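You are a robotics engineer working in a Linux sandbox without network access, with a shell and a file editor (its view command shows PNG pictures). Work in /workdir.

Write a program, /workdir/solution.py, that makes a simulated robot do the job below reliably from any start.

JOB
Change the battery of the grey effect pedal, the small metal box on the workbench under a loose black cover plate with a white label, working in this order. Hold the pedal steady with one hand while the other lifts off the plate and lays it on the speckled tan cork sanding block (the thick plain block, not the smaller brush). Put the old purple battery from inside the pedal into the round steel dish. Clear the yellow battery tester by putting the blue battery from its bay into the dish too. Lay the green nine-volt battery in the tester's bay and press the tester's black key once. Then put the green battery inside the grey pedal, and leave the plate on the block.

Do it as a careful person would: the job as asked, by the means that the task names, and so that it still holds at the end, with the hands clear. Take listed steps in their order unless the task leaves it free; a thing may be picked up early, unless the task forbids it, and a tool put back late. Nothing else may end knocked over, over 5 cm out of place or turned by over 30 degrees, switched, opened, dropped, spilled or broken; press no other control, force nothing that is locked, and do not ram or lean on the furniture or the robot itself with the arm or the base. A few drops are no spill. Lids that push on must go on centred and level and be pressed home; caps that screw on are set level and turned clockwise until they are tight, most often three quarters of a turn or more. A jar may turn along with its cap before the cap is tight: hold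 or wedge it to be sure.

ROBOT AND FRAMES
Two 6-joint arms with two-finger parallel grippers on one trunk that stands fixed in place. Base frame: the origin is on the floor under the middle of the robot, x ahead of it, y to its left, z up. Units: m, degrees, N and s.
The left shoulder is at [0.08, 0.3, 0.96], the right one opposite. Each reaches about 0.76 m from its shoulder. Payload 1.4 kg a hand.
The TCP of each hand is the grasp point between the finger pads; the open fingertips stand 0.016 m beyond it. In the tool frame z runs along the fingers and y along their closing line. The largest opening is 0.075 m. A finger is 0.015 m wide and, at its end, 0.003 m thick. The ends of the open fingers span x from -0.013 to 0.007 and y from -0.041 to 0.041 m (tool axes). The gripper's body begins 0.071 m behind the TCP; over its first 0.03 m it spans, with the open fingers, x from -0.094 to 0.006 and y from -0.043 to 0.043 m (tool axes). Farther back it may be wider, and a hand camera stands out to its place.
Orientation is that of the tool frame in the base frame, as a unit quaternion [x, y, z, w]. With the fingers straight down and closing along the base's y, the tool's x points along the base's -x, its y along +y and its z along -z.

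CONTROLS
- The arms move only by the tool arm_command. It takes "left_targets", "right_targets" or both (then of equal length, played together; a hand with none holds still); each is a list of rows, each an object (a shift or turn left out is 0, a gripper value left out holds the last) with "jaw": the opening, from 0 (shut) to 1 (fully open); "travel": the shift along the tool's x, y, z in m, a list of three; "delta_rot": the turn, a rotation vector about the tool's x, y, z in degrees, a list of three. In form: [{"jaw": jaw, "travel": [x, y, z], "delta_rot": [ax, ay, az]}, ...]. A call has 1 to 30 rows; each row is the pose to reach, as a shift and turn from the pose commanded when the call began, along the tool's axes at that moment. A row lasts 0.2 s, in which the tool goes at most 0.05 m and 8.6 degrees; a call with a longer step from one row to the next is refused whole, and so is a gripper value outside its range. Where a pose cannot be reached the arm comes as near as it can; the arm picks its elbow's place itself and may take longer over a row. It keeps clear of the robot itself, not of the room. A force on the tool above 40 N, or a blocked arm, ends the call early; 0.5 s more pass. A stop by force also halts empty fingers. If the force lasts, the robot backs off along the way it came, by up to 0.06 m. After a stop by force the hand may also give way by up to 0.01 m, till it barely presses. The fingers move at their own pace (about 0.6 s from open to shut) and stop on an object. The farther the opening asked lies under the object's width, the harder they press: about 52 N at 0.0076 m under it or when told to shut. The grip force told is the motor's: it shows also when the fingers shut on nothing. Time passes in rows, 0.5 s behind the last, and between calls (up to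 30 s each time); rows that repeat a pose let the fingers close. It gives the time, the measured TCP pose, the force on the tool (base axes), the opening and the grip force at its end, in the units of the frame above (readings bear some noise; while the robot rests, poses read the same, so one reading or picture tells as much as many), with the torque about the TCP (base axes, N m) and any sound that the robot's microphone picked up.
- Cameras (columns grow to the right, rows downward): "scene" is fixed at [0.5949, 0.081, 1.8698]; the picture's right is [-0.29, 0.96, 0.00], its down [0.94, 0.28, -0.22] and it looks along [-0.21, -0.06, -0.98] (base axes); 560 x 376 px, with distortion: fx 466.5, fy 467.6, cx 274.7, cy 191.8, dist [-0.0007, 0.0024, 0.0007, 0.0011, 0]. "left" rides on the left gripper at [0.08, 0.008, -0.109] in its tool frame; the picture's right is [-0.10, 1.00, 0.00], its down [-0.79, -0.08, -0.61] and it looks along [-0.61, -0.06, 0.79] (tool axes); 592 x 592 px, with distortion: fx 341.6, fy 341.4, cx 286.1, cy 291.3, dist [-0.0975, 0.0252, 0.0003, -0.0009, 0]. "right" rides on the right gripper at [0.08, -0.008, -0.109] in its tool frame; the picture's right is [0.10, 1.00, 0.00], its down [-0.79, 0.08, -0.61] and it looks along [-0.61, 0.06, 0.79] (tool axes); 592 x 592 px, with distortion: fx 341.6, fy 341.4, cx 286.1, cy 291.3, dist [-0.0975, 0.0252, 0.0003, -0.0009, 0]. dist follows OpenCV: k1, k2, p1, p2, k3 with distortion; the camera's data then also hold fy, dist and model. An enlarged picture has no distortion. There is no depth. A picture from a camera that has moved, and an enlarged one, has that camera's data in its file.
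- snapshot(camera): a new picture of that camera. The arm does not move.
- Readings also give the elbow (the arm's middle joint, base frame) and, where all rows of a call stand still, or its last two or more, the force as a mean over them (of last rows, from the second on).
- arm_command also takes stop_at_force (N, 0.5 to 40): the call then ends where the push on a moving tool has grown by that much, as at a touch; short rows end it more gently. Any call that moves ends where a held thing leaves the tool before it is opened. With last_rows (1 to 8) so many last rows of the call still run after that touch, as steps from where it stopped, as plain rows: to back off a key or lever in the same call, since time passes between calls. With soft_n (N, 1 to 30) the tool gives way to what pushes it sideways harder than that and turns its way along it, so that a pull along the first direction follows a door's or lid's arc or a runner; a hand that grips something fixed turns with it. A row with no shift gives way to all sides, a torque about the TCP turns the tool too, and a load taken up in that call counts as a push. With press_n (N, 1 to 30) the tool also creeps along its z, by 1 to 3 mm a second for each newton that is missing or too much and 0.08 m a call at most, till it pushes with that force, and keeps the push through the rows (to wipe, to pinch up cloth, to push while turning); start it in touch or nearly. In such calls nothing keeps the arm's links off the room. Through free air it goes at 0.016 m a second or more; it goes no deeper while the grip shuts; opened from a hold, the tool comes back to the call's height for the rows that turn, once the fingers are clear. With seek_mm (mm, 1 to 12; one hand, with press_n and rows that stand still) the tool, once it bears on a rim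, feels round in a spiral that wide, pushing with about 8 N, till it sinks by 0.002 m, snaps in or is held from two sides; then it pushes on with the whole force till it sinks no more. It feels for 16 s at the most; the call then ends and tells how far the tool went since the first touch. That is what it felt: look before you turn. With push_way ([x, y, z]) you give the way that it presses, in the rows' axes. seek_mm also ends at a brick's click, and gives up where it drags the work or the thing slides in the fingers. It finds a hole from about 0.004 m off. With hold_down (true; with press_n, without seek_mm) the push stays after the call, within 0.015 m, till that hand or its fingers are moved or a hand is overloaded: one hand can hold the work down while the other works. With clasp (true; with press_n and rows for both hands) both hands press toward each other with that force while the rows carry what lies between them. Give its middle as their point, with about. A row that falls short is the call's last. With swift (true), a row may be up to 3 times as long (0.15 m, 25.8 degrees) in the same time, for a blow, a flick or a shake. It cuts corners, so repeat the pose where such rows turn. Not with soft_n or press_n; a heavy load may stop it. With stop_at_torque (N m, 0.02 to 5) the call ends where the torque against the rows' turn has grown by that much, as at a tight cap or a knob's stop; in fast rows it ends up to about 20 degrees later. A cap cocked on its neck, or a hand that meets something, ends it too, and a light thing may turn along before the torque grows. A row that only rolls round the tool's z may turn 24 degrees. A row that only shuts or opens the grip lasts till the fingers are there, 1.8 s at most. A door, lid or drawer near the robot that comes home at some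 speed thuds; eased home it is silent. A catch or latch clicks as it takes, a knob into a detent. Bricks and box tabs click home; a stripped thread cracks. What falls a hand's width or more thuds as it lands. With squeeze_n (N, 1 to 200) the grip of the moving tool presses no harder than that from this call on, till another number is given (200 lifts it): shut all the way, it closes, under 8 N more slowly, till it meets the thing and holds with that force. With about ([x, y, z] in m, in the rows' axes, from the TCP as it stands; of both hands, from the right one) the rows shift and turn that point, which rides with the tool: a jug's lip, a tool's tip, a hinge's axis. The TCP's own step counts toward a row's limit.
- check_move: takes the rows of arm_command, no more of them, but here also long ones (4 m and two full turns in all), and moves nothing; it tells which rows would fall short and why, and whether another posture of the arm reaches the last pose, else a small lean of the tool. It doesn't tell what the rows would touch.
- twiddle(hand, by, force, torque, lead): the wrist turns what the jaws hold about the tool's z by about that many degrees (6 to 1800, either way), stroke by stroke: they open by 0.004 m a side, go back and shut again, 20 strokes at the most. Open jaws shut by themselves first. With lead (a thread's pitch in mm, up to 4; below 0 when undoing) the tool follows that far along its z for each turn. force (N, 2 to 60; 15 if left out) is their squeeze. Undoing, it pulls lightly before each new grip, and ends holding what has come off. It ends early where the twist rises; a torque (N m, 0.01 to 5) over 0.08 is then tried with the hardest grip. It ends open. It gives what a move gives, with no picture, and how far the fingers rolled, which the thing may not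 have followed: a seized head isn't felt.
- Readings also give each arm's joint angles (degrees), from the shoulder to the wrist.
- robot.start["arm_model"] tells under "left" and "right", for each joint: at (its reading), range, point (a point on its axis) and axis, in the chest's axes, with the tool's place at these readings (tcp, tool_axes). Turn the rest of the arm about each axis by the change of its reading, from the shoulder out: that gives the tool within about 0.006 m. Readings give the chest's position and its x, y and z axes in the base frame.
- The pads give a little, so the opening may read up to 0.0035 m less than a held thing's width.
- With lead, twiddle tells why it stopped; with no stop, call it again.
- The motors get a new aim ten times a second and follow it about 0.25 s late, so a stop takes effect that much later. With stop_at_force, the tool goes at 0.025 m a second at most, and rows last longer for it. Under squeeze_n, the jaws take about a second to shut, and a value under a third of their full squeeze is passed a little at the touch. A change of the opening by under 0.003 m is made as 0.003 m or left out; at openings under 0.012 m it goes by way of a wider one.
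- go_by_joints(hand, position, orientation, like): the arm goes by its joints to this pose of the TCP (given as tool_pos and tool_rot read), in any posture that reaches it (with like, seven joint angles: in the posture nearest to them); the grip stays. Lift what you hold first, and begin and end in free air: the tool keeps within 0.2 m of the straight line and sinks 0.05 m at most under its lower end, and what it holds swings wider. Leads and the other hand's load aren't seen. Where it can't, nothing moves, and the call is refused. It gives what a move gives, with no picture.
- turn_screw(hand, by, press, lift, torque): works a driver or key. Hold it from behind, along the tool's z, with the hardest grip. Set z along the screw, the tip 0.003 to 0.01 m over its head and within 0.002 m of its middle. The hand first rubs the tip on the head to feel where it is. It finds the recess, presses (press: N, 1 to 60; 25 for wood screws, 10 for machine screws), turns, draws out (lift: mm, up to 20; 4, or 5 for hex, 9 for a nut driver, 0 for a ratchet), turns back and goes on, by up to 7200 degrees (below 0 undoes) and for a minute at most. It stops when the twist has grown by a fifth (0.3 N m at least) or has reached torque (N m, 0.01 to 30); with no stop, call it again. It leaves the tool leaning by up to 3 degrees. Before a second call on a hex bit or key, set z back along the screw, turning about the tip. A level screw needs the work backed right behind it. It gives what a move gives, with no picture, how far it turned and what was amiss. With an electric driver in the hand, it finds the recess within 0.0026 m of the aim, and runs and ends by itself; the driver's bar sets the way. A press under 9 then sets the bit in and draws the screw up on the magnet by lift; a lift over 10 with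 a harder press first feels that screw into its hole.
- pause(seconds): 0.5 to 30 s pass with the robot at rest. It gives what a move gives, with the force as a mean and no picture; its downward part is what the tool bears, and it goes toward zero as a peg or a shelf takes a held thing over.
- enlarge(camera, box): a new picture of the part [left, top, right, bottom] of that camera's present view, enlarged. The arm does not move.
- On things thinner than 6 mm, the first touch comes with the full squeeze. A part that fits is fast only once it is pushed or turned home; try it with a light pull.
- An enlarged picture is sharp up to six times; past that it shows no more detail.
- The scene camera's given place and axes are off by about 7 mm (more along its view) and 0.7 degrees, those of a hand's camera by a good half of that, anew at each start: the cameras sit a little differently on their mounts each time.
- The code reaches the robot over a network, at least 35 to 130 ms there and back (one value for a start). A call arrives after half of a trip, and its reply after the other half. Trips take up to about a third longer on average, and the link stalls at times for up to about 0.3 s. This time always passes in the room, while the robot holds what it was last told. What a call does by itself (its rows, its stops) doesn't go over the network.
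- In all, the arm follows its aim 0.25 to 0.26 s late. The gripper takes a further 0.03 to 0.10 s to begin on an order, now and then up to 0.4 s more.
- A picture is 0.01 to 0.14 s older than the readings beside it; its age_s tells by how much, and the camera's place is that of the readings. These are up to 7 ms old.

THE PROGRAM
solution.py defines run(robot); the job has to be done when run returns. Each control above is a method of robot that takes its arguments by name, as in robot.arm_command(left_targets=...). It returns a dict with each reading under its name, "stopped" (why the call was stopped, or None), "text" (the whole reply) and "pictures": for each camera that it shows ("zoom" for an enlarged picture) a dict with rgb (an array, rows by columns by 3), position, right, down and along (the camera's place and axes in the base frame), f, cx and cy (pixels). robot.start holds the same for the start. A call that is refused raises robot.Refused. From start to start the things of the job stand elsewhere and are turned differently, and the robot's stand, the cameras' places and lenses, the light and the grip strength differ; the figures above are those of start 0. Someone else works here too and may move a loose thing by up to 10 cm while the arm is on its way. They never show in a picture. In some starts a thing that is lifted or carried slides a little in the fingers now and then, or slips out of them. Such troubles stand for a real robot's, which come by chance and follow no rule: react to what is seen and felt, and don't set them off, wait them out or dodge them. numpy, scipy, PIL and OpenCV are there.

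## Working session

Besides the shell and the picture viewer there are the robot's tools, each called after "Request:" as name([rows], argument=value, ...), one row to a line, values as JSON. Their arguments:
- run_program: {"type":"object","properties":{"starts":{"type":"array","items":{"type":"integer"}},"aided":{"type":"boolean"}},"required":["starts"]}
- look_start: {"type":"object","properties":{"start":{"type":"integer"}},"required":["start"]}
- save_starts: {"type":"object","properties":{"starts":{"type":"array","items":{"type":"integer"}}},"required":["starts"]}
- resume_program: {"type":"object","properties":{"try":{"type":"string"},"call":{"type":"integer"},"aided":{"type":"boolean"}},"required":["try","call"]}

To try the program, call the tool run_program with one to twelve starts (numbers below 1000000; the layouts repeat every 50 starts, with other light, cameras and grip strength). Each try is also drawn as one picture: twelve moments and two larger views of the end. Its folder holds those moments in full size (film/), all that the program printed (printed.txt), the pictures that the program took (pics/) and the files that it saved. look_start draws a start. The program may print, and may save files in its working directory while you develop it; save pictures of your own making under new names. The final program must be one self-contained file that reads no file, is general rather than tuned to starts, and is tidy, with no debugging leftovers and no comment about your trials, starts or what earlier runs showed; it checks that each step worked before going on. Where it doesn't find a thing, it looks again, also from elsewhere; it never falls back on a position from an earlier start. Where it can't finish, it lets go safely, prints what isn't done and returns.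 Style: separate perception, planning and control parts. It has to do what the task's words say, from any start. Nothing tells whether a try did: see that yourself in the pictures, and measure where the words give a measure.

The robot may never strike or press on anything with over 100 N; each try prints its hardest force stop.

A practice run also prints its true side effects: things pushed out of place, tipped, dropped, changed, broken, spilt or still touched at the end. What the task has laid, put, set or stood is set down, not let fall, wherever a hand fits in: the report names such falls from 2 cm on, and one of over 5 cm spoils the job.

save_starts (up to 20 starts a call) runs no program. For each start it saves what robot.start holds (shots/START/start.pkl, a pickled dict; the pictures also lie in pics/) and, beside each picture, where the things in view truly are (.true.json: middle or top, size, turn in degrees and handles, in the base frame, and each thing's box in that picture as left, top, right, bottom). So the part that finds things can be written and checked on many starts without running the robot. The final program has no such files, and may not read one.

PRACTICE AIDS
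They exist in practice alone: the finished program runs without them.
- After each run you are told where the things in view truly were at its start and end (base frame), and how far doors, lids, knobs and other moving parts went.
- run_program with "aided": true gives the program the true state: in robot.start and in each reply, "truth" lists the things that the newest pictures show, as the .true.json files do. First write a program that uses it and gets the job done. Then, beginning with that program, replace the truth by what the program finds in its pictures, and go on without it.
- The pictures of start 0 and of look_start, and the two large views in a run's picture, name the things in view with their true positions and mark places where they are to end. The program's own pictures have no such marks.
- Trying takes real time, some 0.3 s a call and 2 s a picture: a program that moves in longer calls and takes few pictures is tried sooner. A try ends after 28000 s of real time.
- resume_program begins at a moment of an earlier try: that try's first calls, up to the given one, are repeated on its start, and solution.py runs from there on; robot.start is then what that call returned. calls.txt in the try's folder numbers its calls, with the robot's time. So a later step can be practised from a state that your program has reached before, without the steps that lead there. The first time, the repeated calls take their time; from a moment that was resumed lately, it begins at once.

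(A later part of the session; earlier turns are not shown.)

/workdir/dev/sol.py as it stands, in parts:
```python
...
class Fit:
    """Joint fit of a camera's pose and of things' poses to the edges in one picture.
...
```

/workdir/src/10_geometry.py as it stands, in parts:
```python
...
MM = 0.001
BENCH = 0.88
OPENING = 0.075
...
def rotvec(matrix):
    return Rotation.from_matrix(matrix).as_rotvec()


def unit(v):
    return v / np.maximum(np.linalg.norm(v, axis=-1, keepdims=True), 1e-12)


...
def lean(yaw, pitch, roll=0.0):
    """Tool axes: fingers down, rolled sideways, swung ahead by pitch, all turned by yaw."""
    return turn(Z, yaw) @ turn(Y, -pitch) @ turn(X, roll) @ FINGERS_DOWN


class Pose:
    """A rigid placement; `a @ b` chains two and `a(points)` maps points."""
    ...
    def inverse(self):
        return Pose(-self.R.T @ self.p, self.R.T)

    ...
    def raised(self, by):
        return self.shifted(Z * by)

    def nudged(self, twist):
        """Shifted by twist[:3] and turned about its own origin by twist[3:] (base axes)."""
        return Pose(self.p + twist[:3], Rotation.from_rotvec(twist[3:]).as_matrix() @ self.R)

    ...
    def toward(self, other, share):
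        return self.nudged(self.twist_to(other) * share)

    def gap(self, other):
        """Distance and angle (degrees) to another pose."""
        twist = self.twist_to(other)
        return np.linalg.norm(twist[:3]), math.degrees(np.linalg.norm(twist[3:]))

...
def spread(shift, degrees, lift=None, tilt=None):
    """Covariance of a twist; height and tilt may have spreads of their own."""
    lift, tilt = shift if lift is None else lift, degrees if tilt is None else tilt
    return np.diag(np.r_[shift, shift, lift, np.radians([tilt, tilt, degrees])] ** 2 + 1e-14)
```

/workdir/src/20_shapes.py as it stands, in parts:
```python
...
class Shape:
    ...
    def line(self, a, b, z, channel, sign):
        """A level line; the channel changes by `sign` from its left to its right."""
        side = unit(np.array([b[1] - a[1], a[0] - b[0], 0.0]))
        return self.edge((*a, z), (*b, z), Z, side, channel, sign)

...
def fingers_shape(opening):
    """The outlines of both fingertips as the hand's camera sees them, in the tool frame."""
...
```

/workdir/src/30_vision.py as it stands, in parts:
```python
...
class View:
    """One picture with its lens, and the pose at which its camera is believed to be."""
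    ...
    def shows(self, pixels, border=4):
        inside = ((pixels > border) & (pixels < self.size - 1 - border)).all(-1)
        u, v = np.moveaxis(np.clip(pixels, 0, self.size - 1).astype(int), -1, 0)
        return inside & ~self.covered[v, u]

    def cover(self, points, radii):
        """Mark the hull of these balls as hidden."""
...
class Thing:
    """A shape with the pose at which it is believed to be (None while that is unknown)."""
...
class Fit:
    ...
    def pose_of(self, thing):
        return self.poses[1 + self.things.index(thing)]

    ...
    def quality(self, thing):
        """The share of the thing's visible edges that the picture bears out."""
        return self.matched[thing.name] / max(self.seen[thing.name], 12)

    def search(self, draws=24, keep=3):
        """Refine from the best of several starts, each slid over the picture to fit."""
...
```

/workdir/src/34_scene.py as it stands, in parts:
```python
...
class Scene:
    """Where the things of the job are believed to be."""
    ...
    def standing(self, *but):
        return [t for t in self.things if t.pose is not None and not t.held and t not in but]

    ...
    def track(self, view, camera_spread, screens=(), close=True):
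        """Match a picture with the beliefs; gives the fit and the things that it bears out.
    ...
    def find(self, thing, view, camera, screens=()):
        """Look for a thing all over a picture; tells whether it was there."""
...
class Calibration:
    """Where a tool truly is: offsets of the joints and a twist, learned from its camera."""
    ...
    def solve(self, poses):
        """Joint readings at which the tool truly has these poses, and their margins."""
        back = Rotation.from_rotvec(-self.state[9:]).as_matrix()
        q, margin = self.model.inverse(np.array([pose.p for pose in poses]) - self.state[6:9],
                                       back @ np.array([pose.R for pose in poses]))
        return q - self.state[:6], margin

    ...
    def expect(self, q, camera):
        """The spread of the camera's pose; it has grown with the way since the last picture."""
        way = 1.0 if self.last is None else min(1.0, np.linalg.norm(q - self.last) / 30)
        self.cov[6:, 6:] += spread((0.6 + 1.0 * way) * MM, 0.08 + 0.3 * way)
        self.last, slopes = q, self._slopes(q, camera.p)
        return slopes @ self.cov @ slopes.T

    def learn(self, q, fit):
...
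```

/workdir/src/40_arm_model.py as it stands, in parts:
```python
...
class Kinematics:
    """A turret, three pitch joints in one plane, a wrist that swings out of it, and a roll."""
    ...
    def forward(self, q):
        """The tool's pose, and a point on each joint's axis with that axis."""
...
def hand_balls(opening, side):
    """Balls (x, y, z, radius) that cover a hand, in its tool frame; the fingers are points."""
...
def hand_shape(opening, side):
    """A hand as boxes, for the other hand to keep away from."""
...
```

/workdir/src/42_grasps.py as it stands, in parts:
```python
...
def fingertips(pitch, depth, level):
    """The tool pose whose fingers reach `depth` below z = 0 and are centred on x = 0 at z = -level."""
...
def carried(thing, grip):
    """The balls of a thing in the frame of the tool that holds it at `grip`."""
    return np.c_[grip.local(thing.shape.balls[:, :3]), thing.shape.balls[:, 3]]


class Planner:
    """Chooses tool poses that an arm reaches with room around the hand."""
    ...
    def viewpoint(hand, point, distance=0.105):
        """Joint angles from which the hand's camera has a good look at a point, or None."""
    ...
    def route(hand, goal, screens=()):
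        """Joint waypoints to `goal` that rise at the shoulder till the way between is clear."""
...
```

```bash
cd /workdir; cat > src/60_drive.py <<'E'
# ======================================================================================
# Control: driving the joints
# ======================================================================================

class Mishap(Exception):
    """Something went otherwise than planned; the step can be tried again."""


class Stuck(Exception):
    """The job cannot go on."""


class Drive:
    """Moves one arm's joints to where they are wanted, allowing for their friction.

    A joint rests short of its command by `PLAY`, on the side it came from, plus a `bias`.
    """

    PLAY = np.array([0.15, 0.5, 0.4, 0.33, 0.2, 0.2])

    def __init__(self, robot, side):
        self.robot, self.side = robot, side
        chest = Pose(robot.start["chest position"], np.array(robot.start["chest axes"]).T)
        self.model = Kinematics(robot.start["arm_model"][side], chest)
        self.lag, self.bias = np.zeros(6), np.zeros(6)
        self.read(robot.start)

    def read(self, reply):
        def get(name):
            return reply[f"{self.side}_{name}"]
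        self.tool = Pose(get("tool_pos"), Rotation.from_quat(get("tool_rot")).as_matrix())
        q = np.array(get("joint angles"))[self.model.joints]
        tool, slopes = self.model.slopes(q)
        self.q = q + np.linalg.pinv(slopes[:3]) @ (self.tool.p - tool.p)
        self.opening, self.force = get("gripper_width"), np.array(get("contact_force"))

    def _commands(self, path, speed):
        """Joint commands, one for each row, that lead along the path."""
        lag, start, commands = self.lag, self.q, []
        for goal in path:
            way = goal - start
            poses = [self.model.forward(start + way * share)[0] for share in np.linspace(0, 1, 7)]
            shift, angle = 6 * np.max([a.gap(b) for a, b in zip(poses, poses[1:])], 0)
            count = max(1, math.ceil(shift / (0.2 * speed)), math.ceil(angle / 5.5))
            slack = self.bias + np.sign(way) * self.PLAY - lag
            lag = lag + np.clip(slack, -2 * np.abs(way), 2 * np.abs(way))
            if way.any():
                commands += [start + way * share + lag for share in np.r_[1:count + 1, count] / count]
            start = goal
        return commands

    def _play(self, rows, **options):
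        reply = self.robot.arm_command(**{f"{self.side}_targets": rows}, **options)
        self.read(reply)
        self.reply = reply
        return reply["stopped"] or next((key for key in reply if "out of reach" in key), None)

    def follow(self, path, speed=0.15, free=True, **options):
        """Go through joint waypoints; gives the reason if the arm stopped early."""
        last_way = path[-1] - (self.q if len(path) == 1 else path[-2])
        commands = self._commands(path, speed)
        for first in range(0, len(commands), 30):
            origin, rows = self.model.forward(self.q + self.lag)[0].inverse(), []
            for command in commands[first:first + 30]:
                step = origin @ self.model.forward(command)[0]
                rows.append({"travel": step.p.tolist(), "delta_rot": np.degrees(rotvec(step.R)).tolist()})
            stopped = self._play(rows, **options)
            self.lag = self.bias.copy() if stopped else command - self.q
            if stopped:
                return stopped
        if free:
            self.bias += 0.6 * (np.abs(last_way) > 0.5) * np.clip(path[-1] - self.q, -1, 1)
        return None

    def jaws(self, opening, squeeze=None):
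        command, options = self.q + self.lag, {"squeeze_n": squeeze} if squeeze else {}
        stopped = self._play([{"jaw": float(np.clip(opening / OPENING, 0, 1))}], **options)
        self.lag = self.bias.copy() if stopped else command - self.q


E
cat > src/62_hand.py <<'E'
# ======================================================================================
# Control: a hand with its camera
# ======================================================================================

class Hand:
    """Moves a gripper in true coordinates, and knows what it holds."""

    def __init__(self, robot, side):
        self.robot, self.side, self.sign = robot, side, 1 if side == "left" else -1
        self.drive = Drive(robot, side)
        self.calibration = Calibration(self.drive.model)
        self.mount = self.drive.tool.inverse() @ View(robot.start["pictures"][side]).pose
        self.load, self.grip = None, None

    @property
    def pose(self):
        return self.calibration.pose(self.drive.q)

    def balls(self):
        balls = hand_balls(round(self.drive.opening, 3), self.sign)
        return balls if self.load is None else np.vstack([balls, carried(self.load, self.grip)])

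    def obstacle(self):
        return Thing(f"{self.side} hand", hand_shape(self.drive.opening, self.sign), self.pose)

    # Seeing

    def calibrate_mount(self):
        """Fix the camera's place on the hand by where it sees the fingertips."""
        view = View(self.robot.enlarge(camera=self.side, box=[156, 150, 426, 420])["pictures"]["zoom"])
        view.pose = self.drive.tool.inverse() @ view.pose
        fingers = Thing("fingers", fingers_shape(self.drive.opening), Pose())
        fit = Fit(view, spread(4.5 * MM, 0.35), [(fingers, spread(0, 0))]).search()
        if fit.quality(fingers) < 0.65:
            return False
        self.mount = fit.camera
        return True

    def view(self):
        view = View(self.robot.snapshot(camera=self.side)["pictures"][self.side])
        view.pose = self.pose @ self.mount
        balls = hand_balls(round(self.drive.opening, 3), self.sign)
        fingers, body = balls[:, 3] == 0, (balls[:, 3] > 0) & (balls[:, 0] < 0) & (balls[:, 2] > -0.1)
        for part in (fingers & (balls[:, 1] > 0), fingers & (balls[:, 1] < 0), body):
            view.cover(self.pose(balls[part, :3]), balls[part, 3] + 1.5 * MM)
        return view

    def hide_in(self, view):
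        """Mark this arm as hiding part of another camera's picture."""
        joints, balls = self.drive.model.forward(self.drive.q)[1], self.balls()
        for k in range(1, 4):
            view.cover(joints[k:k + 2], np.full(2, 0.045))
        for part in (balls[:, 2] > -0.06, (balls[:, 2] <= -0.06) & (balls[:, 0] < 0), balls[:, 0] >= 0.02):
            view.cover(self.pose(balls[part, :3]), balls[part, 3] + 4 * MM)

    # Moving

    def angles(self, pose):
        q, margin = self.calibration.solve([pose])
        if margin[0] < 1:
            raise Mishap(f"the {self.side} arm does not reach there")
        return q[0]

    def follow(self, path, speed, **options):
        stopped = self.drive.follow(path, speed, **options)
        if self.load is not None:
            self.load.pose = self.pose @ self.grip.inverse()
            if not self.has_load():
                lost, self.load, self.grip = self.load, None, None
                lost.held, lost.pose = False, None
                raise Mishap(f"the {lost.name} slipped out of the {self.side} hand")
        if stopped:
            raise Mishap(f"the {self.side} arm stopped: {stopped}")

    def go(self, pose, speed=0.06, **options):
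        """Move the tool along a straight line."""
        count = math.ceil(max(self.pose.gap(pose)[0], MM) / 0.025)
        way = [self.angles(self.pose.toward(pose, (k + 1) / count)) for k in range(count)]
        self.follow(way, speed, **options)

    def rise(self, by, speed=0.06):
        """Straight up as far as the arm reaches, else up at the shoulder."""
        goal = self.pose.raised(by)
        if self.calibration.solve([goal])[1][0] > 2:
            self.go(goal, speed)
        else:
            self.follow([self.drive.q - np.eye(6)[1] * by / 0.008], speed)

    def miss(self, goal):
        """How far the tool is from a goal: across the fingers, along them, in height, in heading."""
        across = unit(goal.R[:, 1] * [1, 1, 0])
        error, along = goal.p - self.pose.p, np.cross(across, Z)
        return np.array([error @ across, error @ along, error[2],
                         math.degrees(math.asin(-self.pose.R[:, 1] @ along))])

    def trim(self, goal, tolerance):
        """Small sideways corrections, made at the wrist, where friction matters least."""
        for _ in range(4):
            miss = self.miss(goal)[[0, 1, 3]]
            if (np.abs(miss) < 0.6 * np.array([tolerance, 1.5 * tolerance, 1.2])).all():
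                return
            across = unit(goal.R[:, 1] * [1, 1, 0])
            slopes = self.drive.model.slopes(self.drive.q)[1][:, 3:]
            slopes = np.array([across @ slopes[:3] / MM, np.cross(across, Z) @ slopes[:3] / MM,
                               -np.degrees(slopes[5]) * -1])
            step = np.linalg.solve(slopes.T @ slopes + 0.05 * np.eye(3),
                                   slopes.T @ (miss * [1 / MM, 1 / MM, -1]))
            self.follow([self.drive.q + np.r_[0, 0, 0, 0.9 * np.clip(step, -2, 2)]], 0.03, free=False)

    def steer(self, goal, tolerance):
        """Bring the tool closer to a goal; tells whether it was there already."""
        miss, angle = np.abs(self.miss(goal)), self.pose.gap(goal)[1]
        if (miss < [tolerance, 1.5 * tolerance + 0.5 * MM, 4 * MM, 1.2 + tolerance / MM / 2]).all() and angle < 4:
            return True
        if miss[:3].max() > 4 * MM or angle > 3:
            self.go(goal)
        self.trim(goal, tolerance)
        return False

    def lower(self, point, **options):
        """Down to a point, keeping the tool's attitude; ends early on meeting something hard."""
        self.go(Pose(point, self.pose.R), 0.025, free=False, stop_at_force=22, **options)

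    # Gripping

    def open(self, opening):
        if self.load is not None:
            self.load.held, self.load.doubt, self.load, self.grip = False, TOUCHED, None, None
        if abs(opening - self.drive.opening) > 1.5 * MM:
            self.drive.jaws(opening)

    def has_load(self):
        width = 2 * self.load.shape.extent[np.argmax(np.abs(self.grip.R[:, 1]))]
        return -7 * MM < self.drive.opening - width < 4 * MM

    def take(self, thing, squeeze):
        """Shut the fingers on a thing, which centres it between them."""
        self.drive.jaws(0.0, squeeze)
        seat = self.pose.inverse() @ thing.pose
        axis = seat.R[:, np.argmax(np.abs(seat.R[1]))]
        seat = Pose(seat.p * [1, 0, 1], seat.nudged(np.r_[0, 0, 0, np.cross(axis * np.sign(axis[1]), Y)]).R)
        self.load, self.grip = thing, seat.inverse()
        if not self.has_load():
            self.load, self.grip, thing.doubt = None, None, TUMBLED
            raise Mishap(f"the {self.side} hand missed the {thing.name}")
        thing.held = True


E
cat > src/70_job.py <<'E'
# ======================================================================================
# Control: the job
# ======================================================================================

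class Job:
    def __init__(self, robot):
        self.robot, self.scene = robot, Scene()
        self.planner = Planner(self.scene)
        self.left, self.right = self.hands = Hand(robot, "left"), Hand(robot, "right")

    def other(self, hand):
        return self.right if hand is self.left else self.left

    def screens(self, hand):
        return [self.other(hand).obstacle()]

    # Looking

    def look(self, hand, *wanted):
        """One picture from a hand: it places the hand, its load and the things in view.

        Gives the things that it shows; those `wanted` are sought all over it if need be.
        """
        view, screens = hand.view(), self.screens(hand)
        if hand.load is not None:
            self.check_grip(hand, view)
            screens.append(hand.load)
        camera_spread = hand.calibration.expect(hand.drive.q, view.pose)
        fit, seen = self.scene.track(view, camera_spread, screens)
        camera = fit.camera if fit else view.pose
        if [t for t in wanted if t not in seen and self.scene.find(t, view, camera, screens)]:
            fit, seen = self.scene.track(view, camera_spread, screens)
        if fit:
            hand.calibration.learn(hand.drive.q, fit)
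        if hand.load is not None:
            hand.load.pose = hand.pose @ hand.grip.inverse()
        return seen

    def check_grip(self, hand, view):
        """Measure how the load sits in the fingers."""
        load, axes = hand.load, np.kron(np.eye(2), hand.pose.R)
        load.pose = hand.pose @ hand.grip.inverse()
        slide = np.diag(np.r_[3 * MM, 0.8 * MM, 3 * MM, np.radians([1.5, 8, 1.5])] ** 2)
        slopes = np.eye(6)
        slopes[:3, 3:] = np.cross(np.eye(3), load.pose.p - hand.pose(TIP)).T
        fit = Fit(view, spread(0, 0), [(load, slopes @ axes @ slide @ axes.T @ slopes.T)],
                  self.scene.standing()).search(draws=10, keep=2)
        if fit.quality(load) > 0.5:
            load.pose = fit.pose_of(load)
            hand.grip = load.pose.inverse() @ hand.pose

    def survey(self, *wanted):
        """A picture from the fixed camera; gives the things that it shows."""
        view = View(self.robot.snapshot(camera="scene")["pictures"]["scene"])
        for hand in self.hands:
            hand.hide_in(view)
        fit, seen = self.scene.track(view, spread(3 * MM, 0.2), close=False)
        camera = fit.camera if fit else view.pose
        return seen + [t for t in wanted if t not in seen and self.scene.find(t, view, camera)]

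    def sweep(self, thing):
        """Pass both hands' cameras over the bench until one of them shows the thing."""
        for x, y in ((0.42, 0.12), (0.42, -0.12), (0.54, 0.2), (0.54, -0.2), (0.36, 0.3), (0.36, -0.3),
                     (0.52, 0.02), (0.52, -0.02), (0.33, 0.02)):
            hand = self.left if y > 0 else self.right
            q = self.planner.viewpoint(hand, np.array([x, y, BENCH]), 0.16)
            if q is not None:
                self.park(self.other(hand))
                self.travel(hand, q)
                if thing in self.look(hand, thing):
                    return True
        return False

    def locate(self, thing):
        """Find a thing that is not where it was believed to be."""
        for hand in self.hands:
            self.park(hand)
        if thing not in self.survey(thing) and not self.sweep(thing):
            raise Stuck(f"the {thing.name} is nowhere to be seen")

    def inspect(self, thing, hand=None):
        """Measure a thing from close by, with the given hand or the nearer one."""
        for distance in (0.105, 0.13, 0.085):
            if thing.pose is None:
                self.locate(thing)
            nearer = sorted(self.hands, key=lambda h: (h is not hand, -h.sign * thing.pose.p[1]))
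            views = [(h, self.planner.viewpoint(h, thing.pose.p, distance)) for h in nearer]
            for viewer, q in [view for view in views if view[1] is not None][:1]:
                self.park(self.other(viewer))
                self.travel(viewer, q)
                if thing in self.look(viewer, thing):
                    return
            self.locate(thing)
        raise Stuck(f"the {thing.name} cannot be made out from close by")

    # Moving

    def travel(self, hand, q):
        hand.follow(self.planner.route(hand, q, self.screens(hand)), 0.15 if hand.load is None else 0.11)

    def park(self, hand):
        rest = Pose((0.27, 0.34 * hand.sign, 1.06), lean(0, 15))
        if hand.pose.gap(rest)[0] > 0.04 and hand is not self.holder:
            self.travel(hand, hand.angles(rest))

    def approach(self, move, aim, tolerance, heights):
        """Come down onto aim(), stopping at each height to look and to correct.

        `aim` is asked anew after each look.
        """
        hand = move.hand
        self.travel(hand, hand.angles(aim().raised(heights[0])))
        for height in heights:
            for _ in range(6):
                before = aim()
                self.look(hand)
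                if not hand.steer(aim().raised(height), tolerance):
                    continue
                break
E
```

```text
(no output)
```

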